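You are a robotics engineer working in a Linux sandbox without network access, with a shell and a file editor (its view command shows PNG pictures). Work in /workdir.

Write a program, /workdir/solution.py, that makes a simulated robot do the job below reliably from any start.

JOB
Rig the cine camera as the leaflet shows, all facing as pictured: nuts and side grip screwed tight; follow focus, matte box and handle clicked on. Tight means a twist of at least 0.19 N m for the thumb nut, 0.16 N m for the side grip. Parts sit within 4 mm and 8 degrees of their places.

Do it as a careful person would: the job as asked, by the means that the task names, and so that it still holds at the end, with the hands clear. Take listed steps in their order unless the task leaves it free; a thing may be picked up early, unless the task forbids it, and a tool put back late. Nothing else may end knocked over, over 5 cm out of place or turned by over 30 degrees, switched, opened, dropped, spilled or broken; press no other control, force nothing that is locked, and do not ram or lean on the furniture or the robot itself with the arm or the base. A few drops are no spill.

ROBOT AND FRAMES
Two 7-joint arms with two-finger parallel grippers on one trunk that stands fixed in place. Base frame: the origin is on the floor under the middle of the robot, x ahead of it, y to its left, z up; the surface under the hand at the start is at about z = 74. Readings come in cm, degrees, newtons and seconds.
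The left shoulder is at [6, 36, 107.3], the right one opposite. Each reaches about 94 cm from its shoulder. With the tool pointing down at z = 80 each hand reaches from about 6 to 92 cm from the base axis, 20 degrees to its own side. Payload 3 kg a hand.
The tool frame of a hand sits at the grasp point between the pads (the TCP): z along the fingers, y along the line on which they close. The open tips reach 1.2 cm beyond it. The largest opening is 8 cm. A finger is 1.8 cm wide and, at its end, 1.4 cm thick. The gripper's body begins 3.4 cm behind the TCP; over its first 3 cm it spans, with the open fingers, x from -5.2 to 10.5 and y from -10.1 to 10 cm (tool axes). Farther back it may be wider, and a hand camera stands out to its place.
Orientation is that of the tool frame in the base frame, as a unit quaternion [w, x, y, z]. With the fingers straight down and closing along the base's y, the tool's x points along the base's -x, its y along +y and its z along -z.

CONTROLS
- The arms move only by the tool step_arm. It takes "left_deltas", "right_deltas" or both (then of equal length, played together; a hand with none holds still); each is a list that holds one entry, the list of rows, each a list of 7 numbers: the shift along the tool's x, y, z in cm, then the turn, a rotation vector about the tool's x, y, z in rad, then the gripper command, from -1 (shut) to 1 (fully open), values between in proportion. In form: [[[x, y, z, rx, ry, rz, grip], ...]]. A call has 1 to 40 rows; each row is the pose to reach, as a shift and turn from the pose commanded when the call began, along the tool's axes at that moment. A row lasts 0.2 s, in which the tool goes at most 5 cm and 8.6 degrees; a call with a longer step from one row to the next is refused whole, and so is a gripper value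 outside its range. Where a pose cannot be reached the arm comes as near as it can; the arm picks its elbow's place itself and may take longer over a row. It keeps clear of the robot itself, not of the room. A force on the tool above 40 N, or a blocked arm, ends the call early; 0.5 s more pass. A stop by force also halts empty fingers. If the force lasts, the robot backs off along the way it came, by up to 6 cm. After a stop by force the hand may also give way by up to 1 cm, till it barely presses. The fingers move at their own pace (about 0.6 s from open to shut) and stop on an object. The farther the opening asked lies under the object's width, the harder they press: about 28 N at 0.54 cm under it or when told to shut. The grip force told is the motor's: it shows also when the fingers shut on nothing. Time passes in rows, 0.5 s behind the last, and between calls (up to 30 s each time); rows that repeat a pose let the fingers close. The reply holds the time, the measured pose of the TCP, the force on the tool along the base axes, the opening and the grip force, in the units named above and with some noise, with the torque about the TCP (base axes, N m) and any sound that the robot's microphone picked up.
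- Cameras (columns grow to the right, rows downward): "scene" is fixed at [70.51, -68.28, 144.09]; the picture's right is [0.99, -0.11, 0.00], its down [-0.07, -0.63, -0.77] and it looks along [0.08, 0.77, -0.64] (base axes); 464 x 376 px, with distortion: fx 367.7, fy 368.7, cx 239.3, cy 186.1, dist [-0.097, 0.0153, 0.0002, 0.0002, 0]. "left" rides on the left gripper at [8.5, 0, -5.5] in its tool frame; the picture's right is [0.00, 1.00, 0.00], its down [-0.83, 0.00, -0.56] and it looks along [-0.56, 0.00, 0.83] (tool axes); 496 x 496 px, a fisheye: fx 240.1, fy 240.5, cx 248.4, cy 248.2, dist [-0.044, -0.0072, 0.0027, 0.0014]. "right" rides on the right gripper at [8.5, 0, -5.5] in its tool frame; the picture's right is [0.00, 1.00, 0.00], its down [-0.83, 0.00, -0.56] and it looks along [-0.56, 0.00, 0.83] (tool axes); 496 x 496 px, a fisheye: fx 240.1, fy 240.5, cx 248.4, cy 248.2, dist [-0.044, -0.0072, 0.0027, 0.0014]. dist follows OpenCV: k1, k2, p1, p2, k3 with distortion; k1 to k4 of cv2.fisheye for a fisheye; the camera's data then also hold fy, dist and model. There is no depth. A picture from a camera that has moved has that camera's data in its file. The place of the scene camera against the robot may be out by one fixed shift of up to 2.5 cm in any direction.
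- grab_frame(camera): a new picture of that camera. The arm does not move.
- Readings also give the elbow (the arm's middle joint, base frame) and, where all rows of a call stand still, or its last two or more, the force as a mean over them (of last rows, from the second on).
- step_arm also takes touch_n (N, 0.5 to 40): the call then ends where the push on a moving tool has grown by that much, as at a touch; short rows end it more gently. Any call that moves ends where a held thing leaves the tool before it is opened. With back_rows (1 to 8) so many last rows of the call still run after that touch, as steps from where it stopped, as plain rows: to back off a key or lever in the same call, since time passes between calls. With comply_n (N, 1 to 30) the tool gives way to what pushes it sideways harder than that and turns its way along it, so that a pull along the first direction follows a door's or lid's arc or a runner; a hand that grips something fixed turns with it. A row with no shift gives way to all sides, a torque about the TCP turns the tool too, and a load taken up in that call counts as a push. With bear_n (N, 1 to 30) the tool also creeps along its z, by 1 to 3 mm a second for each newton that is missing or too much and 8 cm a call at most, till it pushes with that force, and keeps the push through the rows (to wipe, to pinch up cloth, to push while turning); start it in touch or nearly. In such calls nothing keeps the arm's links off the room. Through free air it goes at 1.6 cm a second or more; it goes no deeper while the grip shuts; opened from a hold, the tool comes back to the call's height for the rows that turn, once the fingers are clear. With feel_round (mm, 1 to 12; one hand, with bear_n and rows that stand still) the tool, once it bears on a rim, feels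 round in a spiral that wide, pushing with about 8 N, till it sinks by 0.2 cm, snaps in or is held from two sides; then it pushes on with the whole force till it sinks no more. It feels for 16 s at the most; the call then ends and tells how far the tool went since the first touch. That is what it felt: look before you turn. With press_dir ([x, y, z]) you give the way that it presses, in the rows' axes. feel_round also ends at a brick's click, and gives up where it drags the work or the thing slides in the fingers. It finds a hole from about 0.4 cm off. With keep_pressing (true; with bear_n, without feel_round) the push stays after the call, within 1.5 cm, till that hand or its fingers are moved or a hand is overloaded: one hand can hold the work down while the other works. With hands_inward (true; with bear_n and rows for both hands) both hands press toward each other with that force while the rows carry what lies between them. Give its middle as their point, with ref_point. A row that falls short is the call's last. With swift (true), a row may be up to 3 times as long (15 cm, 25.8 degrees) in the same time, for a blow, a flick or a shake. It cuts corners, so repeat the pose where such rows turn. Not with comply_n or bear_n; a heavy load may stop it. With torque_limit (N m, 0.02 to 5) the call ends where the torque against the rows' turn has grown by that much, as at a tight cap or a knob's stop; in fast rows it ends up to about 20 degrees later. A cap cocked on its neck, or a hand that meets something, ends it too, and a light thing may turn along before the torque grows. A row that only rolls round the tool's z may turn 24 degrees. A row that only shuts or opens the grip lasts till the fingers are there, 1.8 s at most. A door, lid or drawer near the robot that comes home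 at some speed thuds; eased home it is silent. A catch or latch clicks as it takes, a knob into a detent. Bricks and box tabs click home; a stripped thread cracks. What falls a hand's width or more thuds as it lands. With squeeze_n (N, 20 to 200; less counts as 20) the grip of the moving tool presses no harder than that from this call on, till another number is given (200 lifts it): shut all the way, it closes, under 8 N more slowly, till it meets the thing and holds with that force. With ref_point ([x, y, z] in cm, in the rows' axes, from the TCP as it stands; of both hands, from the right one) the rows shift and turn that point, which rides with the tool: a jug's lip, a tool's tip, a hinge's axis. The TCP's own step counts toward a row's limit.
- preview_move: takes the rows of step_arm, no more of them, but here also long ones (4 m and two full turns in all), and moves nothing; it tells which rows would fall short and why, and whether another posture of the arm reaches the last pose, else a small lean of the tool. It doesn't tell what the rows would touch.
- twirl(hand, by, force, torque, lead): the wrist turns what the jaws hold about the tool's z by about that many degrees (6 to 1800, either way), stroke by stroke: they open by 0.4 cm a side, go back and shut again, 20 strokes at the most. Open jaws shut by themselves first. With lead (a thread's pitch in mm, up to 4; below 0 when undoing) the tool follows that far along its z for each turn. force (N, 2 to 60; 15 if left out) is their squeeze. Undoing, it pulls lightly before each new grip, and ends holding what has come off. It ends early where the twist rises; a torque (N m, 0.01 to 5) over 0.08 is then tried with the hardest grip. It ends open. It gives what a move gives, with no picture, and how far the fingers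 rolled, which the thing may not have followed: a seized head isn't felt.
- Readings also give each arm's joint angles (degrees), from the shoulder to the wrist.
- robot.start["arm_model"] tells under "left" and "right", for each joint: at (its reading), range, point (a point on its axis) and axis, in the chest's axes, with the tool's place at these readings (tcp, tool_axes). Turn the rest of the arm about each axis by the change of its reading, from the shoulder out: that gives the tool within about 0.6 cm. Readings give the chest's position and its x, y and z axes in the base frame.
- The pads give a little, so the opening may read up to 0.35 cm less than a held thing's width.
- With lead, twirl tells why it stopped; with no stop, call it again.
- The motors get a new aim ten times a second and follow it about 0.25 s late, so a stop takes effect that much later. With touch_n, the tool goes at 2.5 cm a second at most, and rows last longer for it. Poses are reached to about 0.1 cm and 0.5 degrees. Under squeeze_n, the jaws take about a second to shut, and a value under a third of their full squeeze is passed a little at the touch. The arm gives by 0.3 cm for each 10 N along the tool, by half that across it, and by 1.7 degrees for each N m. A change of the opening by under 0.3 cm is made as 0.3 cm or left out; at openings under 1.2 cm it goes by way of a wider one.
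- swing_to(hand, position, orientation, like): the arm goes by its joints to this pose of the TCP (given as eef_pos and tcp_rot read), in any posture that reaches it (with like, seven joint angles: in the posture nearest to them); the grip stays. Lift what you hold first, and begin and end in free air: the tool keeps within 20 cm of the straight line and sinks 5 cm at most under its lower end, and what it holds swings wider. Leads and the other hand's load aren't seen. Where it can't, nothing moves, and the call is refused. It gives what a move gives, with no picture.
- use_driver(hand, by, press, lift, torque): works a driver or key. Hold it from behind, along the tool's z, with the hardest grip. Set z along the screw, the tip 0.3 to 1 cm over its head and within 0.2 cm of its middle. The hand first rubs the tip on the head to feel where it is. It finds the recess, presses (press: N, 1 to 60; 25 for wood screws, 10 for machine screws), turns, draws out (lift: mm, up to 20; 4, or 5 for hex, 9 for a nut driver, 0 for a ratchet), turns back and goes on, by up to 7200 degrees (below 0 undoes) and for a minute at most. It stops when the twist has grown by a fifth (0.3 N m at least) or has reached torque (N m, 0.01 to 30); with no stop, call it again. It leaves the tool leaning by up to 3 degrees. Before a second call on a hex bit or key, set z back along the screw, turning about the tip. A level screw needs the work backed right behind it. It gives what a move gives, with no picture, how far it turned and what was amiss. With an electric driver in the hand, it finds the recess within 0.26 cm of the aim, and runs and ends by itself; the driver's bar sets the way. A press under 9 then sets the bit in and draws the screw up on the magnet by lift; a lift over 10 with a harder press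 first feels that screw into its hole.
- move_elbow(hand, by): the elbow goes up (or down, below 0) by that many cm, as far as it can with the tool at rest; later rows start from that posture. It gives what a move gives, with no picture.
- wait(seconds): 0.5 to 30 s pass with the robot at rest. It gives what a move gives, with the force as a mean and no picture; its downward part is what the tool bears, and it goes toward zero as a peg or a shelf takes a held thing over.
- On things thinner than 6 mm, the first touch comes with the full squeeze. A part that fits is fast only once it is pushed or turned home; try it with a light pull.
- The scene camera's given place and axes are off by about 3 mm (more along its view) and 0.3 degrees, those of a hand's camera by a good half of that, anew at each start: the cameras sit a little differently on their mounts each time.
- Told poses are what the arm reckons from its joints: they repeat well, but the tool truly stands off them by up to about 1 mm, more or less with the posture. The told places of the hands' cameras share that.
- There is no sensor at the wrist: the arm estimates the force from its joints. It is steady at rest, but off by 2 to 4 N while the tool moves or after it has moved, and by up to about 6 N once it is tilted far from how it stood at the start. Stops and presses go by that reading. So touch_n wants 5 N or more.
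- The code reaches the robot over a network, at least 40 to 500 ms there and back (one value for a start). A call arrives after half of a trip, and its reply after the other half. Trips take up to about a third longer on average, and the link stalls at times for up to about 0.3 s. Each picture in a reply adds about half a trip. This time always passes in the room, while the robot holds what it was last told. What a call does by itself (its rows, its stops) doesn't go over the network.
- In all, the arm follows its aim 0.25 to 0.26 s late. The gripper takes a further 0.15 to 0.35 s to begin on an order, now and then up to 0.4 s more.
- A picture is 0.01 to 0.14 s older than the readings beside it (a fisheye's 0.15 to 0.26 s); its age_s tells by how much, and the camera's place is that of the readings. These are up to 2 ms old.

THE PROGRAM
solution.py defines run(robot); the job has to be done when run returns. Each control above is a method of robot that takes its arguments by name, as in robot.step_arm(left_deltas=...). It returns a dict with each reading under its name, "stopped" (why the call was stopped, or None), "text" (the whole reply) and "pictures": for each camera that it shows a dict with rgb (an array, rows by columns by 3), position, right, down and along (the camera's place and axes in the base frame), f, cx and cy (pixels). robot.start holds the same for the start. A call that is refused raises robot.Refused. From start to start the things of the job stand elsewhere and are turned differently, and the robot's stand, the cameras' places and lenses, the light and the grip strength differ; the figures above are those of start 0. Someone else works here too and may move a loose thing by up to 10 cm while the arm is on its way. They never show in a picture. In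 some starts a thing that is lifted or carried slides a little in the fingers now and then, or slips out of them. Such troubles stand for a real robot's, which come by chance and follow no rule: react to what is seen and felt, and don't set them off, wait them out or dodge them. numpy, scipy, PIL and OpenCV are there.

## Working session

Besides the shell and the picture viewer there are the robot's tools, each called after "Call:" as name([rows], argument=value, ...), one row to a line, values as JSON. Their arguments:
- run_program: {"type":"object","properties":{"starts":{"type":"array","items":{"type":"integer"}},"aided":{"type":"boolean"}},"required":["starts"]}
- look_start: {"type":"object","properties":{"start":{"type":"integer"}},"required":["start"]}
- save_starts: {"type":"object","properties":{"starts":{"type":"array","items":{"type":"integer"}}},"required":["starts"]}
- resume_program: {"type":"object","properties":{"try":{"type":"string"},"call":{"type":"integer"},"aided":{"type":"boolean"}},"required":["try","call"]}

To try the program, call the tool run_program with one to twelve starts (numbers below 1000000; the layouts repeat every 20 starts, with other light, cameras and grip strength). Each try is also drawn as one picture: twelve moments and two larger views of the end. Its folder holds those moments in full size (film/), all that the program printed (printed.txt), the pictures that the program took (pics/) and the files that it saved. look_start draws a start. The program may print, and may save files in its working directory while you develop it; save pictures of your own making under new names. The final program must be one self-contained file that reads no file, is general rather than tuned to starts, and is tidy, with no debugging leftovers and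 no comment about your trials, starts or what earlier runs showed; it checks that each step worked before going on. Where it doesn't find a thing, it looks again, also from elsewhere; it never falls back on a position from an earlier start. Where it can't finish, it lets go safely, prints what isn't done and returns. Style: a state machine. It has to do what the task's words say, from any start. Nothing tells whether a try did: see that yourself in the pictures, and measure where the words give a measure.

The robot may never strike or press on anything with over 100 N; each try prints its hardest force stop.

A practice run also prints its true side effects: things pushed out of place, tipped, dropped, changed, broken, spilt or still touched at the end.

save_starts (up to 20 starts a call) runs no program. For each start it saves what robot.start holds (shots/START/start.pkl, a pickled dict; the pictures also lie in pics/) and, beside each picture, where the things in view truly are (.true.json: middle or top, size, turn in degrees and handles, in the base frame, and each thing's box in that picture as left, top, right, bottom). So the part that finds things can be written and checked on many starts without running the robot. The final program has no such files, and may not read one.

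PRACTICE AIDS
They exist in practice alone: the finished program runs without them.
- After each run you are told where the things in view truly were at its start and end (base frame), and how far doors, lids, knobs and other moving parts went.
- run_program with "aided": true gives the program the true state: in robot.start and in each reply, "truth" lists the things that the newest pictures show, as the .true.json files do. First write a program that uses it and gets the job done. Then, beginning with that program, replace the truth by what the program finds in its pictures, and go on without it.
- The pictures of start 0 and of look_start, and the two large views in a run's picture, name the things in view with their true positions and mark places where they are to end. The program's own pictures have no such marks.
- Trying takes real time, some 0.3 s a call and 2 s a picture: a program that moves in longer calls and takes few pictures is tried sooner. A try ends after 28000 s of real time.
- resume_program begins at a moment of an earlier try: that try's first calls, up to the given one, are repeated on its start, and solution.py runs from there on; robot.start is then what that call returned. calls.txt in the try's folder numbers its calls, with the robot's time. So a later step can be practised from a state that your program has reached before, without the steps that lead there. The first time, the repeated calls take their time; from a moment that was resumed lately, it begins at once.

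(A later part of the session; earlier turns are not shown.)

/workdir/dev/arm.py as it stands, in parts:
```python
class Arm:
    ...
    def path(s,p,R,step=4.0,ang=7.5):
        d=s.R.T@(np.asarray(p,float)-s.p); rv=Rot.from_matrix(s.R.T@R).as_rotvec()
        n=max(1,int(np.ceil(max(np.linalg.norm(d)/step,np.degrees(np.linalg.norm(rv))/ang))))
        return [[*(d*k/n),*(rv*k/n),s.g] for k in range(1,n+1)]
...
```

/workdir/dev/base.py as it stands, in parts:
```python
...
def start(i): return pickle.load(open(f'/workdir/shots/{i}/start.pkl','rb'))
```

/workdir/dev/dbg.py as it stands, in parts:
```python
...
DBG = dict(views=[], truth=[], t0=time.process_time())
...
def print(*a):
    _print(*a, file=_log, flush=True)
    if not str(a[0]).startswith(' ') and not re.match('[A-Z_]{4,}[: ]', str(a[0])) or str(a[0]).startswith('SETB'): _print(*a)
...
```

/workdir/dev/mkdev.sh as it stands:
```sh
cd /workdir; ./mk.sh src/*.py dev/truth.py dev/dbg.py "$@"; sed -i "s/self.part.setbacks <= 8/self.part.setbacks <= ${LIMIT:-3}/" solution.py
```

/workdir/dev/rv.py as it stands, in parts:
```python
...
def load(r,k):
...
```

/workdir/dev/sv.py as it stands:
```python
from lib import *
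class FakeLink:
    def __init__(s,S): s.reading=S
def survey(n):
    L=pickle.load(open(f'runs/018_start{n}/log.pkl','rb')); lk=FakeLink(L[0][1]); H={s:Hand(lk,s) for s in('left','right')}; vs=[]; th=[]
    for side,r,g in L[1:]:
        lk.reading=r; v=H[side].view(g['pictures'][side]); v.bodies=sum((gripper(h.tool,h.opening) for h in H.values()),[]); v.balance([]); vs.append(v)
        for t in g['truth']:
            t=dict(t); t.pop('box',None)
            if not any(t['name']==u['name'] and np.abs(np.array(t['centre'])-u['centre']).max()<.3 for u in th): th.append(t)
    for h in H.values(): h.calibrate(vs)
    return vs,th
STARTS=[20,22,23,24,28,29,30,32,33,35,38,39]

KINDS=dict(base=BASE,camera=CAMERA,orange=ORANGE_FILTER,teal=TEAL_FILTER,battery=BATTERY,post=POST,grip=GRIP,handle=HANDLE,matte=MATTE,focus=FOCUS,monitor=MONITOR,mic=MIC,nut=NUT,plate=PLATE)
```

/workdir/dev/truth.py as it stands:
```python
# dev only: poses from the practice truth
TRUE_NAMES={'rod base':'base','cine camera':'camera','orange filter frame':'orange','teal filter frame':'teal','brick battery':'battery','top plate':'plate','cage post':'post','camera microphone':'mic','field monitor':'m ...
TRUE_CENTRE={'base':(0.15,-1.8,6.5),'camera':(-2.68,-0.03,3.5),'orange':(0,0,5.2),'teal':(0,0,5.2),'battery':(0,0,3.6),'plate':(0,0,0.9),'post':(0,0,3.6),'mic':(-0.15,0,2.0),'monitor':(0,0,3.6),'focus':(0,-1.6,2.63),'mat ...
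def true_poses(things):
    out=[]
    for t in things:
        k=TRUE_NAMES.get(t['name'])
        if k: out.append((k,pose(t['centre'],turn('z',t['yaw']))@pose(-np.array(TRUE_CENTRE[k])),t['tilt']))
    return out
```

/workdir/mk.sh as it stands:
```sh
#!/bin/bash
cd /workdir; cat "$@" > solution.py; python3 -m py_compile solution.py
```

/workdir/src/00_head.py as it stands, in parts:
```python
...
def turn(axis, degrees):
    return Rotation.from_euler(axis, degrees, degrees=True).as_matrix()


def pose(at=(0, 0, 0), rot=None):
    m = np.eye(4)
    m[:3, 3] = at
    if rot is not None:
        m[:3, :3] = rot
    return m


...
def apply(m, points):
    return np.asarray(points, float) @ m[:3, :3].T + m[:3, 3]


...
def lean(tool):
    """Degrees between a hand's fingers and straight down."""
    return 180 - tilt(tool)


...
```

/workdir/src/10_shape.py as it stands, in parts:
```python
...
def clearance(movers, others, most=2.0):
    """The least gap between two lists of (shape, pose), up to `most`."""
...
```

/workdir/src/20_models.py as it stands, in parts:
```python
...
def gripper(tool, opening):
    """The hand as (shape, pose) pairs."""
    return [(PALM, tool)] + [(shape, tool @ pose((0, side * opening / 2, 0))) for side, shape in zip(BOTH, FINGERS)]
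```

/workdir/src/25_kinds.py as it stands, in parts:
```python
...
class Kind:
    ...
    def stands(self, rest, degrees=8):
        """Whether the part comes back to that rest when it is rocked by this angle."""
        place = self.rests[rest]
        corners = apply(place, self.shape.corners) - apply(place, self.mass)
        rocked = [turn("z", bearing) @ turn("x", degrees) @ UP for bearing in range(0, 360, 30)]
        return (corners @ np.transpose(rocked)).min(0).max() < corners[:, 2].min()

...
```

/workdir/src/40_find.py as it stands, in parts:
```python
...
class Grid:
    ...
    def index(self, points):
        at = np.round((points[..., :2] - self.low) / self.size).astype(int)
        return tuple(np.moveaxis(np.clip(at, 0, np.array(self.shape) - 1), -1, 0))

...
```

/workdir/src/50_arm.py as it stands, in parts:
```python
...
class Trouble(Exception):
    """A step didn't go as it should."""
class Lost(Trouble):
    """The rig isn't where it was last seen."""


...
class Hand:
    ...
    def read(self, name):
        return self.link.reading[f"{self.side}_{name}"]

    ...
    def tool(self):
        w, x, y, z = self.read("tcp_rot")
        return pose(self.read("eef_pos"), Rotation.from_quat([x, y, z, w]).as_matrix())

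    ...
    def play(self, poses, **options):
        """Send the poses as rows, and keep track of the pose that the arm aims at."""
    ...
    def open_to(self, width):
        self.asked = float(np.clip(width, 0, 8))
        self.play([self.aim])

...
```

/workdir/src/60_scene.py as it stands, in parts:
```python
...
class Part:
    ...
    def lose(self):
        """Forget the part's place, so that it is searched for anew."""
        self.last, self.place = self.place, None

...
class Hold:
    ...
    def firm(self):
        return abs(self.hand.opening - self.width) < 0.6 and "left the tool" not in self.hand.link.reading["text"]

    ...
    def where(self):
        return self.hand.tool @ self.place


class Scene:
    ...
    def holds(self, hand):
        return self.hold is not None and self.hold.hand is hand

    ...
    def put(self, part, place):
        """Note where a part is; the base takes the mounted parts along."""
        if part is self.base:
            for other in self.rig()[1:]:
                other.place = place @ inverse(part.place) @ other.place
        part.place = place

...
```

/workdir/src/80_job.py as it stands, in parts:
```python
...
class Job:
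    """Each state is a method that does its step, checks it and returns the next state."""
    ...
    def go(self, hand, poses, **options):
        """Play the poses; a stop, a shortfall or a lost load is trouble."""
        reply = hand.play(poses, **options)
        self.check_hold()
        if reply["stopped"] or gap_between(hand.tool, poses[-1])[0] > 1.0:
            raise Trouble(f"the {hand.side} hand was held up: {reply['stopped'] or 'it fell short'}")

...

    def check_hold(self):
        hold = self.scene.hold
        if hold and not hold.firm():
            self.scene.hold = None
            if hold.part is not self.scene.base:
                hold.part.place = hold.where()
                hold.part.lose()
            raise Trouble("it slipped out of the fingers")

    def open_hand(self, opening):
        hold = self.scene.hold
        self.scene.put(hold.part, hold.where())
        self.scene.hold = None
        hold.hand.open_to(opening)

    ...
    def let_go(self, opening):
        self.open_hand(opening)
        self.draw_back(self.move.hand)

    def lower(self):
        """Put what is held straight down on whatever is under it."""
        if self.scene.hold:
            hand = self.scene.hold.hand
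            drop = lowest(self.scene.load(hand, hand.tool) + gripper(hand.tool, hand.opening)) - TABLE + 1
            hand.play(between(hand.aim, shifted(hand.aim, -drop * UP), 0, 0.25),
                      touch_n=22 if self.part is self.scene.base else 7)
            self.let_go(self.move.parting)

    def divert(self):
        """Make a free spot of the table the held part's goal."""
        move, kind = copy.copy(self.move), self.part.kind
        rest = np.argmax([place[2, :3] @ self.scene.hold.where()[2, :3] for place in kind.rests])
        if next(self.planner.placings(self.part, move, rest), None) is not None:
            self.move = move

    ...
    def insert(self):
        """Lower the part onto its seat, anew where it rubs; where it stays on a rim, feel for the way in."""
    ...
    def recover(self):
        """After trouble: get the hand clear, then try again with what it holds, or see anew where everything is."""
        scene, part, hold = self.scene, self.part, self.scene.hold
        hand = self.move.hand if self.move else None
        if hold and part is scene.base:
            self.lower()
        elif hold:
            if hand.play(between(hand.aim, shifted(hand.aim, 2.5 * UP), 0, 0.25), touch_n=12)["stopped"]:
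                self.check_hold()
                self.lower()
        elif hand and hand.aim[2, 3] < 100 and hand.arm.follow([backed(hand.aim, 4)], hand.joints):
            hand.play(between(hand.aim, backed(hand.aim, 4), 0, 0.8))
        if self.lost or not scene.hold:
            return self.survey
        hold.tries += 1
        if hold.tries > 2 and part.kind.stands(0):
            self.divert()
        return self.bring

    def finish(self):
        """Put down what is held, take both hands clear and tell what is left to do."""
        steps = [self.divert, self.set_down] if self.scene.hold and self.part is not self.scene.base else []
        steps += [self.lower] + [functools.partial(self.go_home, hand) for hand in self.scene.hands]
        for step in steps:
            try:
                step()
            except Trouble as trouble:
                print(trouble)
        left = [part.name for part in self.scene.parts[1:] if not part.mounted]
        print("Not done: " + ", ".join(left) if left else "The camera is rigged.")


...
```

View /workdir/v/a.png

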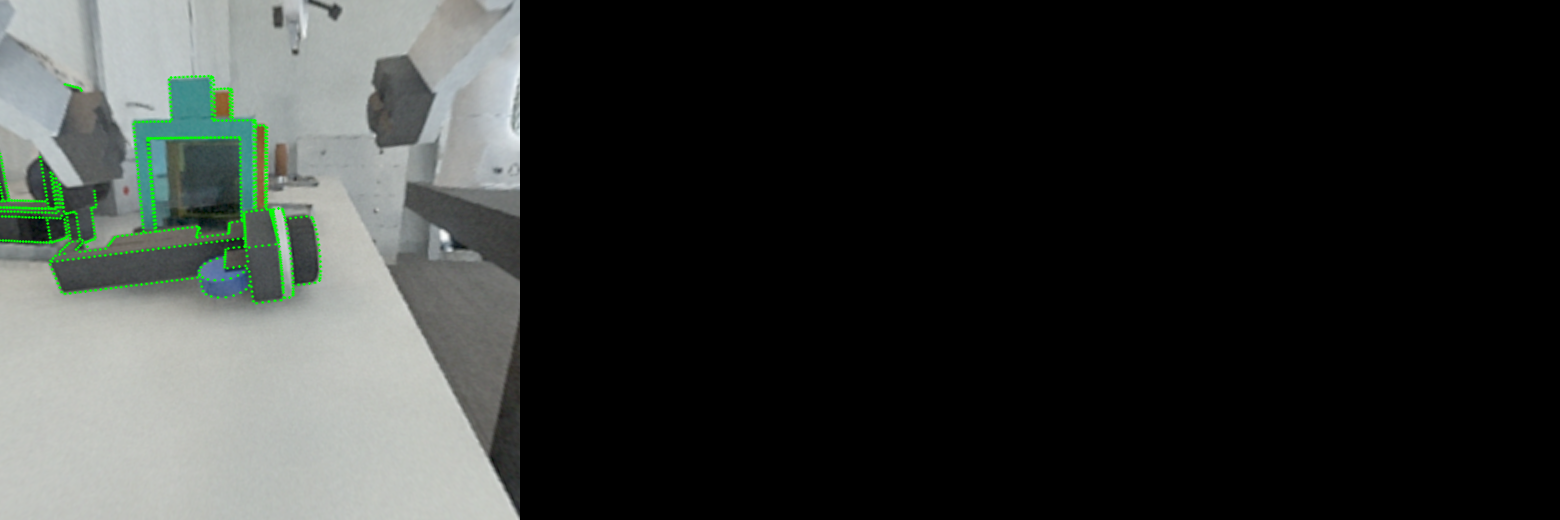

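```bash
cd /workdir; export OMP_NUM_THREADS=1 OPENBLAS_NUM_THREADS=1; grep -n -A32 "^def finger" src/20_models.py; cat > /tmp/c.py <<'EOF'
import sys; sys.path.insert(0,'/workdir/dev')
from sv import *
import rv
for k,at in((10,(39.33,37.33,76.79)),(19,(39.51,37.28,76.76)),(28,(39.43,37.39,76.68)),(37,(39.59,37.2,76.71))):
    v=rv.load('229',k); T=v.tool.copy(); T[:3,3]=at
    print(k,'lean %.0f'%lean(T),T[2,:3].round(2),[[round(apply(p,s.corners)[:,2].min(),2) for s in sh.solids] for sh,p in gripper(T,7.2)], 'ff', clearance(gripper(T,7.2),[v.parts[1].body],3), 'others',clearance(gripper(T,7.2),[p.body for p in v.parts[2:]],3))
EOF
python3 /tmp/c.py
```

```text
111:def finger(side):
112-    """One finger, with its gripping face at y = 0."""
113-    def bent(outline, half, paint):
114-        return prism("x", [(side * y, z) for y, z in outline], -half, half, paint)
115-
116-    return [bent([(0.03, 1.19), (0.89, 1.19), (0.89, -0.49), (0.03, -0.49)], 0.93, BLACK),
117-            bent([(0.89, 1.19), (1.39, 1.19), (1.39, -0.49), (0.89, -0.49)], 0.95, FINGER),
118-            bent([(0.89, -0.49), (1.39, -0.49), (2.64, -2.55), (1.86, -2.55)], 1.02, FINGER),
119-            bent([(1.0, -2.55), (2.64, -2.55), (2.64, -3.4), (1.0, -3.4)], 1.02, FINGER)]
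120-
121-
122-def palm():
123-    """The gripper's body, wrist and camera in the tool frame."""
124-    def ring(half_x, half_y, z):
125-        return [(-half_x, -half_y, z), (half_x, -half_y, z), (half_x, half_y, z), (-half_x, half_y, z)]
126-
127-    return [Solid([ring(1.8, 9.9, -3.4), ring(2.1, 10.2, -4.5), ring(3.0, 10.2, -11.2)], FINGER),
128-            box(-5.3, -3.0, -1.8, 1.8, -8.4, -4.4, FINGER),
129-            prism("y", [(8.9, -5.0), (10.7, -6.5), (9.4, -8.6), (3.0, -10.4), (3.0, -9.0)], -1.4, 1.4, FINGER),
130-            rod("z", 0, 0, -30, -11.2, 4.7, FINGER, 8),
131-            prism("z", [(4, 0), (8.5, 4.5), (4.5, 9.3), (0, 4)], -16, -11.3, FINGER)]
132-
133-
134-TRAY_FLOOR = Shape([box(-14.0, 14.0, -12.0, 12.0, 0, 0.4, GREY)], 2.0)
135-TRAY_RIM = Shape([solid for s in BOTH for solid in (box(s * 13.65, s * 14.0, -12.0, 12.0, 0, 1.1, STEEL),
136-                                                    box(-13.65, 13.65, s * 11.65, s * 12.0, 0, 1.1, STEEL))], 0.4)
137-PALM = Shape(palm(), 0.4)
138-FINGERS = [Shape(finger(side), 0.15) for side in BOTH]
139-
140-
141-def gripper(tool, opening):
142-    """The hand as (shape, pose) pairs."""
143-    return [(PALM, tool)] + [(shape, tool @ pose((0, side * opening / 2, 0))) for side, shape in zip(BOTH, FINGERS)]
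10 lean 40 [-0.64 -0.11 -0.76] [[np.float64(77.11), np.float64(81.85), np.float64(74.76), np.float64(82.23), np.float64(79.47)], [np.float64(75.7), np.float64(75.79), np.float64(77.02), np.float64(78.6)], [np.float64(74.78), np.float64(74.71), np.float64(75.95), np.float64(77.37)]] ff 0.8038015415055444 others 3
19 lean 42 [-0.65 -0.12 -0.75] [[np.float64(76.91), np.float64(81.79), np.float64(74.43), np.float64(81.93), np.float64(79.07)], [np.float64(75.71), np.float64(75.8), np.float64(77.01), np.float64(78.56)], [np.float64(74.71), np.float64(74.64), np.float64(75.85), np.float64(77.23)]] ff 0.7297465447869698 others 3
28 lean 41 [-0.65 -0.12 -0.75] [[np.float64(76.92), np.float64(81.73), np.float64(74.46), np.float64(81.95), np.float64(79.13)], [np.float64(75.6), np.float64(75.69), np.float64(76.91), np.float64(78.47)], [np.float64(74.66), np.float64(74.59), np.float64(75.81), np.float64(77.21)]] ff 0.8383452382394356 others 3
37 lean 42 [-0.66 -0.11 -0.74] [[np.float64(76.94), np.float64(81.76), np.float64(74.32), np.float64(81.84), np.float64(78.99)], [np.float64(75.62), np.float64(75.7), np.float64(76.9), np.float64(78.45)], [np.float64(74.71), np.float64(74.64), np.float64(75.84), np.float64(77.23)]] ff 0.6331355388053708 others 3
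```

```bash
cd /workdir; export OMP_NUM_THREADS=1 OPENBLAS_NUM_THREADS=1; python3 - <<'EOF'
p='src/20_models.py'; s=open(p).read()
s=s.replace("[(8.9, -5.0), (10.7, -6.5),","[(9.5, -4.8), (10.7, -6.5),"); open(p,'w').write(s)
p='src/80_job.py'; s=open(p).read()
old=s[s.index("    def check_hold(self):"):s.index("    def open_hand(self, opening):")]
new='''    def check_hold(self):
        """Where the held part has slipped, forget its place; should the fingers catch it again, put it down first."""
        hold = self.scene.hold
        if hold and not hold.firm():
            if hold.part is not self.scene.base:
                hold.part.place = hold.where()
                hold.hand.open_to(hold.hand.asked)
                if 0.3 < hold.hand.opening < 7.7:
                    self.lower()
                hold.part.lose()
            self.scene.hold = None
            raise Trouble("it slipped out of the fingers")

'''
s=s.replace(old,new)
s=s.replace('''                      touch_n=22 if self.part is self.scene.base else 7)
            self.let_go(self.move.parting)
''','''                      touch_n=22 if self.part is self.scene.base else 7)
            inside = self.move.pinch.inside
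            self.let_go(hand.opening - 0.9 if inside else max(hand.opening + 0.6, self.move.parting))
''')
open(p,'w').write(s)
EOF
cat dev/mock.py | head -60; cat dev/drop.py
```

```text
from sv import *
import os
class Mock:
    class Refused(Exception): pass
    def __init__(s,start):
        s.start=start; s.r={k:v for k,v in start.items() if k!='pictures'}; lk=FakeLink(start); s.H={h:Hand(lk,h) for h in('left','right')}; s.aim={h:s.H[h].tool for h in s.H}; s.j={h:s.H[h].joints for h in s.H}; s.t=0
        s.r.update(stopped=None,text='heard: snap\nrose to the torque')
    def step_arm(s,left_deltas=None,right_deltas=None,**o):
        h='left' if left_deltas else 'right'; rows=(left_deltas or right_deltas)[0]; assert 1<=len(rows)<=40
        a=s.aim[h]; prev=a; s.t+=.8+.2*len(rows)
        for r in rows:
            T=a@pose(r[:3],Rotation.from_rotvec(r[3:6]).as_matrix()); d,g=gap_between(prev,T); assert d<=5 and g<=8.6 or d<1e-6 and g<24,(d,g); prev=T
            j=s.H[h].arm.solve(T,s.j[h]); assert j is not None and s.H[h].arm.slack(j)>0,('ik',np.round(T[:3,3]),j); s.j[h]=j
        s.r['stopped']='torque' if 'torque_limit' in o else None; s.aim[h]=T; q=Rotation.from_matrix(T[:3,:3]).as_quat(); w=(r[6]+1)*4; m=s.job.move
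        if m and m.hand.side==h and (w==0 or w==8 and m.pinch.inside): w=m.pinch.width
        s.r=dict(s.r); s.r.update({h+'_eef_pos':T[:3,3],h+'_tcp_rot':[q[3],*q[:3]],h+'_joint angles':np.degrees(s.j[h]),h+'_grip_width':w}); return s.r
    def swing_to(s,hand,position,orientation,like):
        h=hand; T=s.aim[h]=pose(position,DOWN); s.j[h]=s.H[h].arm.solve(T,np.radians(like)); s.r=dict(s.r); s.r.update({h+'_eef_pos':T[:3,3],h+'_tcp_rot':orientation,h+'_joint angles':np.degrees(s.j[h])}); return s.r
def test(n,verbose):
    L=pickle.load(open(f'runs/018_start{n}/log.pkl','rb')); rb=Mock(L[0][1]); job=Job(rb); rb.job=job; sc=job.scene; cache=f'dev/stock{n}.pkl'
    if not os.path.exists(cache):
        vs,th=survey(n); sc.take_stock(vs,sc.base); pickle.dump(([p.place for p in sc.parts],sc.ground.__dict__|{'grid':0,'rims':[T for _,T in sc.ground.rims]}),open(cache,'wb'))
    pl,g=pickle.load(open(cache,'rb')); sc.ground=Ground.__new__(Ground); sc.ground.__dict__.update(g); sc.ground.grid=Grid((20,-80),(115,80),.7); sc.ground.rims=[(TRAY_RIM,T) for T in g['rims']]
    for p,T in zip(sc.parts,pl): p.place=T
    if 'HOOK' in globals(): HOOK(job)
    sc.look=lambda h:None; sc.refit_rig=sc.refit_loose=sc.refit_held=lambda *a:True; sc.take_stock=sc.check_rig=lambda *v:None
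    class F: merit=1
    def fit(part,guess,*a): f=F(); f.place=guess; return f
    sc.fit=fit; plan=job.plan; out=[]
    def plan2():
        t0=time.time(); r=plan(); m=job.move; p=job.part
        if m:
            B=sc.base.place; s='%s %s p%d %s lean %.0f/%.0f op %.1f/%.1f goal %s %.0f cam %.0f (%.1fs)'%(p.name,m.hand.side[0],(p.kind.pinches+[m.pinch]).index(m.pinch),'mount' if m.mounts else 'MOVE',lean(p.place@m.grip),lean(m.goal@m.grip),m.opening,m.parting,np.round(m.goal[:3,3]),heading(m.goal),heading(inverse(B)@m.goal@m.grip),time.time()-t0)
            if m.pinch not in p.kind.pinches: s+=' at %s %s w%.1f $%.0f'%(m.pinch.axis.argmax(),np.round(m.pinch.centre,1),m.pinch.width,m.pinch.price)
            if m.path: s+=' from %s %.0f n%d inside %s'%(np.round(p.place[:2,3]),heading(p.place),len(m.path),m.pinch.inside)
            if verbose or not m.mounts or m.pinch.price or lean(p.place@m.grip)>3 or abs(wrap(heading(inverse(B)@m.goal@m.grip)-p.bearing))>20: print('  ',s,flush=True)
        return r
    job.plan=plan2; t0=time.time(); print('start',n); job.run(); print('   sim %.0f cpu %.0f'%(rb.t,time.time()-t0))
if __name__=='__main__':
    for a in sys.argv[1:]: test(int(a),len(sys.argv)==2)


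# ---- dev only: let two parts fall on the way
_along = Job.go_along
def along(self, hand, legs):
    if 'drops' not in DBG:
        rng = np.random.default_rng(int(abs(sum(self.link.robot.start['left_joint angles'])) * 10 + self.link.robot.start['pictures']['left']['f'] * 10))
        DBG['drops'] = {int(i): rng.uniform(0.15, 0.8) for i in rng.choice(DROPS, 2, replace=False)}
        print('drops', {self.scene.parts[i].name: round(s, 2) for i, s in DBG['drops'].items()})
    i = self.scene.parts.index(self.part)
    if legs and self.scene.holds(hand) and i in DBG['drops']:
        share = DBG['drops'].pop(i); across = legs[0]
        hand.play(across[:max(1, int(share * len(across)))])
        asked = hand.asked
        hand.open_to(0 if self.move.pinch.inside else 8); hand.open_to(asked)
        print('dropped', self.part.name, np.round(hand.tool[:3, 3], 1))
        self.check_hold()
    return _along(self, hand, legs)
Job.go_along = along
DROPS = [2, 3, 4, 7, 8, 10, 11, 12, 14, 15]
```

```bash
cd /workdir; export OMP_NUM_THREADS=1 OPENBLAS_NUM_THREADS=1; (python3 dev/mock.py 20 22 23 24 28 29 > /tmp/a.txt 2>&1 & python3 dev/mock.py 30 32 33 35 38 39 > /tmp/b.txt 2>&1; wait); cat /tmp/a.txt /tmp/b.txt | cut -c1-150 | grep -v "rod base"
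```

```text
start 20
   follow focus l p1 MOVE lean 15/15 op 7.2/7.2 goal [74. 60. 74.] -90 cam 170 (5.2s)
   follow focus l p0 mount lean 0/0 op 3.8/2.3 goal [63. 12. 76.] -80 cam -90 (0.1s)
   battery l p0 mount lean 0/0 op 7.4/7.4 goal [65. -3. 78.] -80 cam -180 (0.9s)
The camera is rigged.
   sim 929 cpu 18
start 22
   follow focus l p1 MOVE lean 15/15 op 7.2/7.2 goal [53. 53. 74.] -90 cam 180 (0.8s)
   follow focus l p0 mount lean 0/0 op 3.8/2.3 goal [54.  4. 76.] -90 cam -90 (0.1s)
   battery l p0 mount lean 0/0 op 7.4/7.4 goal [ 54. -12.  78.] 90 cam 180 (0.5s)
The camera is rigged.
   sim 907 cpu 9
start 23
   follow focus l p1 MOVE lean 15/15 op 7.2/7.2 goal [57. 43. 74.] -90 cam 180 (0.9s)
   top plate r p1 mount lean 17/0 op 3.0/3.0 goal [ 56. -10.  85.] -90 cam 90 (0.1s)
   battery l p0 mount lean 0/0 op 7.4/7.4 goal [ 56. -18.  78.] -90 cam -180 (1.3s)
The camera is rigged.
   sim 915 cpu 12
start 24
   follow focus l p1 MOVE lean 15/15 op 7.2/7.2 goal [53. 50. 74.] -90 cam 180 (1.3s)
   top plate r p1 mount lean 1/0 op 3.0/3.0 goal [58. -1. 85.] -90 cam 90 (0.2s)
   battery l p0 mount lean 0/0 op 7.4/7.4 goal [58. -9. 78.] 90 cam 180 (1.1s)
The camera is rigged.
   sim 912 cpu 13
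start 28
   follow focus l p1 MOVE lean 0/0 op 7.2/7.2 goal [53. 64. 74.] -90 cam -0 (2.5s)
   follow focus l p0 mount lean 0/0 op 3.8/2.3 goal [53. 15. 76.] -90 cam -90 (0.1s)
   cine camera l p2 MOVE lean 23/23 op 7.5/7.5 goal [52. 63. 74.] 180 cam -90 (3.5s) at 1 [-3.1  0.   4.3] w5.5 $5
   cine camera l p0 mount lean 15/15 op 7.5/7.5 goal [53.  8. 78.] -90 cam 0 (0.1s)
   top plate r p1 mount lean 10/0 op 3.0/3.0 goal [53.  8. 85.] -90 cam -90 (0.1s)
   battery l p0 mount lean 0/0 op 7.4/7.4 goal [53. -0. 78.] -90 cam -180 (0.7s)
The camera is rigged.
   sim 943 cpu 13
start 29
   follow focus l p1 MOVE lean 41/60 op 7.2/7.2 goal [51. 48. 74.] 0 cam -90 (0.5s)
   top plate r p1 mount lean 1/0 op 3.0/3.0 goal [ 54. -10.  85.] -90 cam -90 (0.1s)
   battery l p0 mount lean 0/0 op 7.4/7.4 goal [ 54. -18.  78.] 90 cam 180 (1.2s)
The camera is rigged.
   sim 915 cpu 10
start 30
   follow focus l p1 MOVE lean 15/15 op 7.2/7.2 goal [64. 60. 74.] -90 cam 170 (5.3s)
   follow focus l p0 mount lean 0/0 op 3.8/2.3 goal [63. 15. 76.] -80 cam -90 (0.1s)
   battery l p0 mount lean 0/0 op 7.4/7.4 goal [65. -0. 78.] -80 cam 180 (0.8s)
   top handle r p0 mount lean 15/15 op 4.1/4.1 goal [64.  6. 86.] -80 cam 180 (0.2s)
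The camera is rigged.
   sim 910 cpu 15
start 32
   follow focus l p1 MOVE lean 15/15 op 7.2/7.2 goal [57. 46. 74.] -90 cam 180 (1.2s)
   matte box l p1 MOVE lean 61/30 op 3.0/3.0 goal [66. 46. 74.] -120 cam -30 (0.9s)
   top plate r p0 mount lean 10/0 op 8.0/8.0 goal [61. -6. 85.] -90 cam -90 (0.1s)
   battery l p0 mount lean 0/0 op 7.4/7.4 goal [ 61. -14.  78.] -90 cam -180 (1.3s)
The camera is rigged.
   sim 953 cpu 14
start 33
   follow focus l p1 MOVE lean 15/15 op 7.2/7.2 goal [64. 46. 74.] -90 cam 180 (1.1s)
   cine camera l p0 mount lean 15/15 op 7.5/7.5 goal [56. -7. 78.] -90 cam -180 (0.2s)
   top plate r p0 mount lean 9/0 op 8.0/8.0 goal [56. -7. 85.] -90 cam -90 (0.1s)
   battery l p0 mount lean 0/0 op 7.4/7.4 goal [ 56. -15.  78.] -90 cam -180 (0.9s)
The camera is rigged.
   sim 910 cpu 12
start 35
   follow focus l p1 MOVE lean 15/15 op 7.2/7.2 goal [64. 53. 74.] -90 cam 180 (1.4s)
   cine camera l p2 MOVE lean 15/15 op 7.5/7.5 goal [63. 53. 74.] 180 cam -90 (5.1s) at 1 [-3.1  0.   4.3] w5.5 $5
   top plate r p1 mount lean 0/0 op 3.0/3.0 goal [61. -1. 85.] -90 cam -90 (0.2s)
   thumb nut r p0 MOVE lean 15/15 op 3.0/4.5 goal [ 55. -48.  74.] 0 cam -30 (1.7s)
   battery l p0 mount lean 0/0 op 7.4/7.4 goal [61. -9. 78.] -90 cam 180 (1.3s)
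The camera is rigged.
   sim 999 cpu 20
start 38
   follow focus l p2 MOVE lean 24/23 op 7.1/7.1 goal [60. 61. 75.] -6 cam 161 (5.1s) at 1 [ 0.  -5.1  3.9] w5.1 $14
   follow focus l p1 MOVE lean 31/60 op 7.2/7.2 goal [58. 62. 74.] 180 cam 80 (0.5s)
   top plate r p1 mount lean 1/0 op 3.0/3.0 goal [59.  8. 85.] -80 cam -90 (0.1s)
   battery l p0 mount lean 0/0 op 7.4/7.4 goal [60. -0. 78.] -80 cam -180 (0.5s)
The camera is rigged.
   sim 980 cpu 14
start 39
   follow focus l p1 MOVE lean 15/15 op 7.2/7.2 goal [53. 53. 74.] -90 cam -180 (1.0s)
   follow focus l p0 mount lean 0/0 op 3.8/2.3 goal [54.  5. 76.] -90 cam -90 (0.1s)
   top plate r p1 mount lean 2/0 op 3.0/3.0 goal [54. -2. 85.] -90 cam -90 (0.2s)
   battery l p0 mount lean 0/0 op 7.4/7.4 goal [ 54. -10.  78.] 90 cam 180 (1.0s)
The camera is rigged.
   sim 908 cpu 11
```

```bash
cd /workdir; cat > dev/fake.py <<'EOF'


# ---- dev only: a wrong belief about the rig, and a hold that seems lost while the part is still pinched
_along = Job.go_along
def along(self, hand, legs):
    if 'caught' not in DBG:
        rng = DBG['rng'] = np.random.default_rng(int(abs(sum(self.link.robot.start['left_joint angles'])) * 10 + self.link.robot.start['pictures']['left']['f'] * 10))
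        DBG['caught'] = {int(i): rng.uniform(0.15, 0.9) for i in rng.choice([1, 2, 3, 7, 9, 12, 13, 14, 15], 2, replace=False)}
        DBG['shifts'] = {int(rng.choice([3, 5, 6])), int(rng.choice([8, 10, 13, 15]))}
        print('caught', {self.scene.parts[i].name: round(s, 2) for i, s in DBG['caught'].items()}, 'shifts', [self.scene.parts[i].name for i in DBG['shifts']])
    i = self.scene.parts.index(self.part)
    if legs and self.scene.holds(hand) and i in DBG['caught']:
        share = DBG['caught'].pop(i); across = legs[0]
        hand.play(across[:max(1, int(share * len(across)))])
        self.scene.hold.width += 1
        self.check_hold()
    return _along(self, hand, legs)
Job.go_along = along
_bring = Job.bring
def bring(self):
    i = self.scene.parts.index(self.part)
    if i in DBG['shifts'] and self.move.mounts:
        DBG['shifts'].remove(i); rng = DBG['rng']; B = self.scene.base.place
        way = turn('z', rng.uniform(0, 360)) @ (rng.uniform(3, 10), 0, 0)
        self.scene.put(self.scene.base, pose(B[:3, 3] + way, turn('z', rng.uniform(-20, 20)) @ B[:3, :3]))
        print('shifted belief', way.round(1))
    return _bring(self)
Job.bring = bring
EOF
LIMIT=8 bash dev/mkdev.sh dev/fake.py
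```

```text
(no output)
```

Call:
run_program(starts=[203,205,211,214,216], aided=true)

```text
start 203: the program ran to its end; ended at 630 s after 302 calls; force stops 0; side effects: none; picture: runs/038_start203/film.png
truly, at the start (base frame, cm): rod base middle [66.5, -15.8, 80.5], turned -165.0 degrees; cine camera middle [70.5, 16.3, 77.9], turned -90.0 degrees; orange filter frame middle [55.0, 24.5, 79.6], turned -90.0 degrees; teal filter frame middle [55.0, 29.0, 79.6], turned -90.0 degrees; brick battery middle [59.0, 12.2, 78.0], turned -90.0 degrees; top plate middle [58.0, -52.5, 76.0], turned 87.0 degrees; cage post middle [63.4, -31.7, 78.0], turned -90.0 degrees; cage post middle [63.4, -36.7, 78.0], turned -90.0 degrees; camera microphone middle [68.9, -38.3, 76.4], turned -90.0 degrees; field monitor middle [71.4, -47.7, 78.0], turned -90.0 degrees; follow focus middle [55.9, 18.0, 77.0], turned -90.0 degrees; matte box middle [68.5, 28.8, 79.7], turned -90.0 degrees; thumb nut middle [53.4, -31.7, 75.1], turned 90.0 degrees; thumb nut middle [53.4, -37.2, 75.1], turned 90.0 degrees; side grip middle [58.4, -34.2, 78.8], turned 90.0 degrees; top handle middle [74.4, -33.8, 77.4], turned -90.0 degrees
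truly, at the end (base frame, cm): rod base middle [53.9, -7.6, 80.5], turned -91.0 degrees; cine camera middle [55.7, -7.2, 81.5], turned -90.0 degrees; orange filter frame middle [55.0, 24.5, 79.6], turned -90.0 degrees; teal filter frame middle [55.0, 29.0, 79.6], turned -90.0 degrees; brick battery middle [59.0, 12.2, 78.0], turned -90.0 degrees; top plate middle [58.0, -52.5, 76.0], turned 87.0 degrees; cage post middle [59.8, -12.3, 81.6], turned -66.0 degrees; cage post middle [51.5, -12.2, 81.6], turned -90.0 degrees; camera microphone middle [68.9, -38.3, 76.4], turned -90.0 degrees; field monitor middle [71.4, -47.7, 78.0], turned -90.0 degrees; follow focus middle [54.2, -2.7, 78.6], turned -91.0 degrees; matte box middle [62.0, 42.6, 79.3], turned -90.0 degrees; thumb nut middle [53.4, -31.7, 75.1], turned 90.0 degrees; thumb nut middle [53.4, -37.2, 75.1], turned 90.0 degrees; side grip middle [48.1, -18.3, 79.4], turned 90.0 degrees; top handle middle [74.4, -33.8, 77.4], turned -90.0 degrees
caught {'field monitor': 0.73, 'top handle': 0.58} shifts ['matte box', 'field monitor']
follow focus: it slipped out of the fingers
shifted belief [5.9 7.6 0. ]
matte box: the left hand was held up: stopped in row 13 (left hand): the force on the tool changed by as much as was asked; the commanded pose now lies on the row's line, as far along as the tool got
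matte box: the left hand was held up: stopped in row 9 (left hand): the force on the tool changed by as much as was asked; the commanded pose now lies on the row's line, as far along as the tool got
matte box: the left hand was held up: stopped in row 9 (left hand): the force on the tool changed by as much as was asked; the commanded pose now lies on the row's line, as far along as the tool got
matte box: the left hand was held up: stopped in row 17 (left hand): the force on the tool changed by as much as was asked; the commanded pose now lies on the row's line, as far along as the tool got
matte box: the left hand was held up: stopped in row 9 (left hand): the force on the tool changed by as much as was asked; the commanded pose now lies on the row's line, as far along as the tool got
matte box: the left hand was held up: stopped in row 9 (left hand): the force on the tool changed by as much as was asked; the commanded pose now lies on the row's line, as far along as the tool got
matte box: the left hand was held up: stopped in row 16 (left hand): the force on the tool changed by as much as was asked; the commanded pose now lies on the row's line, as far along as the tool got
matte box: the left hand was held up: stopped in row 8 (left hand): the force on the tool changed by as much as was asked; the commanded pose now lies on the row's line, as far along as the tool got
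matte box: the left hand was held up: stopped in row 9 (left hand): the force on the tool changed by as much as was asked; the commanded pose now lies on the row's line, as far along as the tool got
Not done: matte box, teal filter, orange filter, top plate, thumb nut, thumb nut, microphone, battery, top handle, field monitor
SETBACKS {'follow focus': 1, 'matte box': 9} t 630 cpu 51 views 54

start 205: the program ran to its end; ended at 1285 s after 627 calls; force stops 0; side effects: none; picture: runs/038_start205/film.png
truly, at the start (base frame, cm): rod base middle [60.4, 4.1, 80.5], turned 59.0 degrees; cine camera middle [59.9, 29.6, 77.9], turned 89.0 degrees; orange filter frame middle [45.0, 39.5, 79.6], turned -90.0 degrees; teal filter frame middle [45.0, 44.0, 79.6], turned -90.0 degrees; brick battery middle [49.0, 27.2, 78.0], turned -90.0 degrees; top plate middle [42.1, -36.5, 76.0], turned -105.0 degrees; cage post middle [51.5, -17.0, 78.0], turned -90.0 degrees; cage post middle [51.5, -22.0, 78.0], turned -90.0 degrees; camera microphone middle [57.0, -23.6, 76.4], turned -90.0 degrees; field monitor middle [59.5, -33.0, 78.0], turned -90.0 degrees; follow focus middle [45.9, 33.0, 77.0], turned -90.0 degrees; matte box middle [58.5, 43.8, 79.7], turned -90.0 degrees; thumb nut middle [41.5, -17.0, 75.1], turned 90.0 degrees; thumb nut middle [41.5, -22.5, 75.1], turned 90.0 degrees; side grip middle [46.5, -19.5, 78.8], turned 90.0 degrees; top handle middle [62.5, -19.0, 77.4], turned -90.0 degrees
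truly, at the end (base frame, cm): rod base middle [52.4, 3.6, 80.5], turned -90.0 degrees; cine camera middle [54.2, 4.1, 81.5], turned -90.0 degrees; orange filter frame middle [54.2, 14.5, 83.8], turned -90.0 degrees; teal filter frame middle [54.2, 12.6, 83.8], turned -90.0 degrees; brick battery middle [54.2, -6.9, 81.6], turned 89.0 degrees; top plate middle [54.2, 1.0, 86.1], turned -90.0 degrees; cage post middle [58.4, -1.1, 81.6], turned -66.0 degrees; cage post middle [50.0, -1.0, 81.6], turned -90.0 degrees; camera microphone middle [58.2, 3.7, 88.0], turned -90.0 degrees; field monitor middle [54.1, -1.1, 94.6], turned -90.0 degrees; follow focus middle [52.7, 8.5, 78.6], turned -90.0 degrees; matte box middle [54.3, 14.3, 81.3], turned -90.0 degrees; thumb nut middle [50.0, -1.0, 86.7], turned 45.0 degrees; thumb nut middle [58.4, -1.1, 86.7], turned 90.0 degrees; side grip middle [46.7, -7.1, 79.4], turned 90.0 degrees; top handle middle [54.2, 1.9, 89.0], turned -90.0 degrees
caught {'teal filter': 0.76, 'battery': 0.82} shifts ['thumb nut', 'cage post']
shifted belief [ 0.4 -3.7  0. ]
cage post: the rig is no longer where it was seen
teal filter: it slipped out of the fingers
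shifted belief [-1.6 -4.4  0. ]
thumb nut: the rig is no longer where it was seen
battery: it slipped out of the fingers
The camera is rigged.
SETBACKS {'cage post': 1, 'teal filter': 1, 'thumb nut': 1, 'battery': 1} t 1285 cpu 114 views 125

start 211: the program ran to its end; ended at 672 s after 290 calls; force stops 0; side effects: none; picture: runs/038_start211/film.png
truly, at the start (base frame, cm): rod base middle [56.9, -2.7, 80.5], turned 154.0 degrees; cine camera middle [65.5, 20.9, 77.9], turned -91.0 degrees; orange filter frame middle [50.2, 29.4, 79.6], turned -91.0 degrees; teal filter frame middle [50.3, 33.9, 79.6], turned -91.0 degrees; brick battery middle [54.0, 17.0, 78.0], turned -91.0 degrees; top plate middle [50.0, -48.6, 75.8], turned 123.0 degrees; cage post middle [56.5, -27.0, 78.0], turned -90.0 degrees; cage post middle [56.5, -32.0, 78.0], turned -90.0 degrees; camera microphone middle [62.0, -33.6, 76.4], turned -90.0 degrees; field monitor middle [64.5, -43.0, 78.0], turned -90.0 degrees; follow focus middle [51.0, 22.9, 77.0], turned -91.0 degrees; matte box middle [63.8, 33.5, 79.7], turned -91.0 degrees; thumb nut middle [46.5, -27.0, 75.1], turned 90.0 degrees; thumb nut middle [46.5, -32.5, 75.1], turned 90.0 degrees; side grip middle [51.5, -29.5, 78.8], turned 90.0 degrees; top handle middle [67.5, -29.0, 77.4], turned -90.0 degrees
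truly, at the end (base frame, cm): rod base middle [52.5, -6.0, 80.5], turned -91.0 degrees; cine camera middle [55.0, 49.5, 77.5], turned -90.0 degrees; orange filter frame middle [50.2, 29.4, 79.6], turned -91.0 degrees; teal filter frame middle [50.3, 33.9, 79.6], turned -91.0 degrees; brick battery middle [54.0, 17.0, 78.0], turned -91.0 degrees; top plate middle [50.0, -48.6, 75.8], turned 123.0 degrees; cage post middle [58.5, -10.7, 81.6], turned -64.0 degrees; cage post middle [50.0, -10.6, 81.6], turned -90.0 degrees; camera microphone middle [62.0, -33.6, 76.4], turned -90.0 degrees; field monitor middle [64.5, -43.0, 78.0], turned -90.0 degrees; follow focus middle [52.8, -1.0, 78.6], turned -91.0 degrees; matte box middle [63.8, 33.5, 79.7], turned -91.0 degrees; thumb nut middle [46.5, -27.0, 75.1], turned 90.0 degrees; thumb nut middle [46.5, -32.5, 75.1], turned 90.0 degrees; side grip middle [46.7, -16.7, 79.4], turned 90.0 degrees; top handle middle [67.5, -29.0, 77.4], turned -90.0 degrees
caught {'microphone': 0.24, 'side grip': 0.34} shifts ['thumb nut', 'cine camera']
side grip: it slipped out of the fingers
shifted belief [ 2.9 -3.1  0. ]
cine camera: the left hand was held up: stopped in row 7 (left hand): the force on the tool changed by as much as was asked; the commanded pose now lies on the row's line, as far along as the tool got
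cine camera: the left hand was held up: stopped in row 9 (left hand): the force on the tool changed by as much as was asked; the commanded pose now lies on the row's line, as far along as the tool got
cine camera: the left hand was held up: stopped in row 9 (left hand): the force on the tool changed by as much as was asked; the commanded pose now lies on the row's line, as far along as the tool got
cine camera: the left hand was held up: stopped in row 9 (left hand): the force on the tool changed by as much as was asked; the commanded pose now lies on the row's line, as far along as the tool got
cine camera: the left hand was held up: stopped in row 9 (left hand): the force on the tool changed by as much as was asked; the commanded pose now lies on the row's line, as far along as the tool got
cine camera: the left hand was held up: stopped in row 9 (left hand): the force on the tool changed by as much as was asked; the commanded pose now lies on the row's line, as far along as the tool got
cine camera: the left hand was held up: stopped in row 9 (left hand): the force on the tool changed by as much as was asked; the commanded pose now lies on the row's line, as far along as the tool got
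cine camera: the left hand was held up: stopped in row 9 (left hand): the force on the tool changed by as much as was asked; the commanded pose now lies on the row's line, as far along as the tool got
cine camera: the left hand was held up: stopped in row 9 (left hand): the force on the tool changed by as much as was asked; the commanded pose now lies on the row's line, as far along as the tool got
Not done: cine camera, matte box, teal filter, orange filter, top plate, thumb nut, thumb nut, microphone, battery, top handle, field monitor
SETBACKS {'side grip': 1, 'cine camera': 9} t 672 cpu 47 views 50

start 214: the program ran to its end; ended at 1398 s after 662 calls; force stops 0; side effects: none; picture: runs/038_start214/film.png
truly, at the start (base frame, cm): rod base middle [55.6, -4.5, 80.5], turned 82.0 degrees; cine camera middle [65.5, 21.3, 77.9], turned -90.0 degrees; orange filter frame middle [50.0, 29.5, 79.6], turned -90.0 degrees; teal filter frame middle [50.0, 34.0, 79.6], turned -90.0 degrees; brick battery middle [54.0, 17.2, 78.0], turned -90.0 degrees; top plate middle [50.5, -46.3, 76.0], turned -73.0 degrees; cage post middle [56.5, -27.0, 78.0], turned -90.0 degrees; cage post middle [56.5, -32.0, 78.0], turned -90.0 degrees; camera microphone middle [62.0, -33.6, 76.4], turned -90.0 degrees; field monitor middle [64.5, -43.0, 78.0], turned -90.0 degrees; follow focus middle [50.9, 23.0, 77.0], turned -90.0 degrees; matte box middle [63.0, 33.2, 79.7], turned 83.0 degrees; thumb nut middle [46.5, -27.0, 75.1], turned 90.0 degrees; thumb nut middle [46.5, -32.5, 75.1], turned 90.0 degrees; side grip middle [51.5, -29.5, 78.8], turned 90.0 degrees; top handle middle [67.5, -29.0, 77.4], turned -90.0 degrees
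truly, at the end (base frame, cm): rod base middle [52.7, -6.2, 80.5], turned -92.0 degrees; cine camera middle [54.5, -5.7, 81.5], turned -92.0 degrees; orange filter frame middle [54.8, 4.6, 83.8], turned -91.0 degrees; teal filter frame middle [54.7, 2.8, 83.8], turned -92.0 degrees; brick battery middle [54.2, -16.7, 81.6], turned -92.0 degrees; top plate middle [54.4, -8.8, 86.1], turned -92.0 degrees; cage post middle [50.2, -10.8, 81.6], turned -91.0 degrees; cage post middle [58.6, -11.0, 81.6], turned -68.0 degrees; camera microphone middle [58.5, -6.3, 88.0], turned -92.0 degrees; field monitor middle [54.3, -10.9, 94.6], turned -91.0 degrees; follow focus middle [53.1, -1.2, 78.6], turned -92.0 degrees; matte box middle [54.8, 4.5, 81.3], turned -92.0 degrees; thumb nut middle [58.6, -11.0, 86.7], turned 151.0 degrees; thumb nut middle [50.2, -10.8, 86.7], turned 60.0 degrees; side grip middle [46.7, -16.8, 79.4], turned -105.0 degrees; top handle middle [54.4, -7.9, 89.0], turned -91.0 degrees
caught {'battery': 0.39, 'side grip': 0.85} shifts ['orange filter', 'cine camera']
side grip: it slipped out of the fingers
shifted belief [8.7 2.4 0. ]
cine camera: the rig is no longer where it was seen
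shifted belief [-3.9  7.8  0. ]
orange filter: the rig is no longer where it was seen
battery: it slipped out of the fingers
The camera is rigged.
SETBACKS {'side grip': 1, 'cine camera': 1, 'orange filter': 1, 'battery': 1} t 1398 cpu 101 views 129

start 216: the program ran to its end; ended at 1416 s after 653 calls; force stops 0; side effects: none; picture: runs/038_start216/film.png
truly, at the start (base frame, cm): rod base middle [65.9, 7.1, 80.5], turned -93.0 degrees; cine camera middle [65.5, 31.3, 77.9], turned -90.0 degrees; orange filter frame middle [50.0, 39.5, 79.6], turned -90.0 degrees; teal filter frame middle [50.0, 44.0, 79.6], turned -90.0 degrees; brick battery middle [54.0, 27.2, 78.0], turned -90.0 degrees; top plate middle [54.7, -33.6, 76.1], turned -138.0 degrees; cage post middle [58.1, -16.2, 78.0], turned -88.0 degrees; cage post middle [58.2, -21.2, 78.0], turned -88.0 degrees; camera microphone middle [63.8, -22.6, 76.4], turned -88.0 degrees; field monitor middle [66.6, -31.9, 78.0], turned -88.0 degrees; follow focus middle [50.9, 33.0, 77.0], turned -90.0 degrees; matte box middle [63.5, 43.8, 79.7], turned -90.0 degrees; thumb nut middle [48.1, -16.5, 75.1], turned 92.0 degrees; thumb nut middle [48.3, -22.0, 75.1], turned 92.0 degrees; side grip middle [53.1, -18.8, 78.8], turned 92.0 degrees; top handle middle [69.1, -17.8, 77.4], turned -88.0 degrees
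truly, at the end (base frame, cm): rod base middle [52.3, 4.4, 80.5], turned -90.0 degrees; cine camera middle [54.2, 4.9, 81.5], turned -91.0 degrees; orange filter frame middle [54.3, 15.2, 83.8], turned -91.0 degrees; teal filter frame middle [54.3, 13.4, 83.8], turned -91.0 degrees; brick battery middle [54.1, -6.0, 81.6], turned -91.0 degrees; top plate middle [54.1, 1.8, 86.1], turned -91.0 degrees; cage post middle [49.9, -0.2, 81.6], turned -88.0 degrees; cage post middle [58.3, -0.2, 81.6], turned -66.0 degrees; camera microphone middle [58.2, 4.3, 88.0], turned -90.0 degrees; field monitor middle [54.1, -0.3, 94.6], turned -90.0 degrees; follow focus middle [52.7, 9.4, 78.6], turned -91.0 degrees; matte box middle [54.3, 15.2, 81.3], turned -91.0 degrees; thumb nut middle [49.9, -0.2, 86.7], turned 80.0 degrees; thumb nut middle [58.3, -0.3, 86.7], turned 80.0 degrees; side grip middle [46.6, -6.3, 79.4], turned 92.0 degrees; top handle middle [54.1, 2.7, 89.0], turned -90.0 degrees
caught {'battery': 0.53, 'microphone': 0.72} shifts ['orange filter', 'cage post']
shifted belief [-2.2 -7.6  0. ]
cage post: the rig is no longer where it was seen
shifted belief [ -0.6 -10.    0. ]
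orange filter: the rig is no longer where it was seen
microphone: it slipped out of the fingers
microphone: the fingers didn't close on it
battery: it slipped out of the fingers
The camera is rigged.
SETBACKS {'cage post': 1, 'orange filter': 1, 'microphone': 2, 'battery': 1} t 1416 cpu 116 views 132
```

```bash
cd /workdir; python3 - <<'EOF'
p='src/50_arm.py'; s=open(p).read()
s=s.replace('''    """The rig isn't where it was last seen."""''','''    """Things aren't where they were last seen."""'''); open(p,'w').write(s)
p='src/80_job.py'; s=open(p).read()
s=s.replace('''raise Trouble(f"the {hand.side} hand was held up''','''raise Lost(f"the {hand.side} hand was held up''')
old=s[s.index("        if self.lost or not scene.hold:\n"):s.index("    def finish(self):")]
new='''        if not scene.hold:
            return self.survey
        hold.tries += 1
        if hold.tries > 2 and part.kind.stands(0):
            self.divert()
        return self.survey if self.lost or hold.tries == 2 else self.bring

'''
s=s.replace(old,new); open(p,'w').write(s)
EOF
sed -i "s/rng.choice(\[1, 2, 3, 7, 9, 12, 13, 14, 15\], 2, replace=False)/rng.choice([1, 2, 3, 7, 9, 12, 13, 14, 15], 2, replace=False)/" dev/fake.py; LIMIT=8 bash dev/mkdev.sh dev/fake.py
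```

```text
(no output)
```

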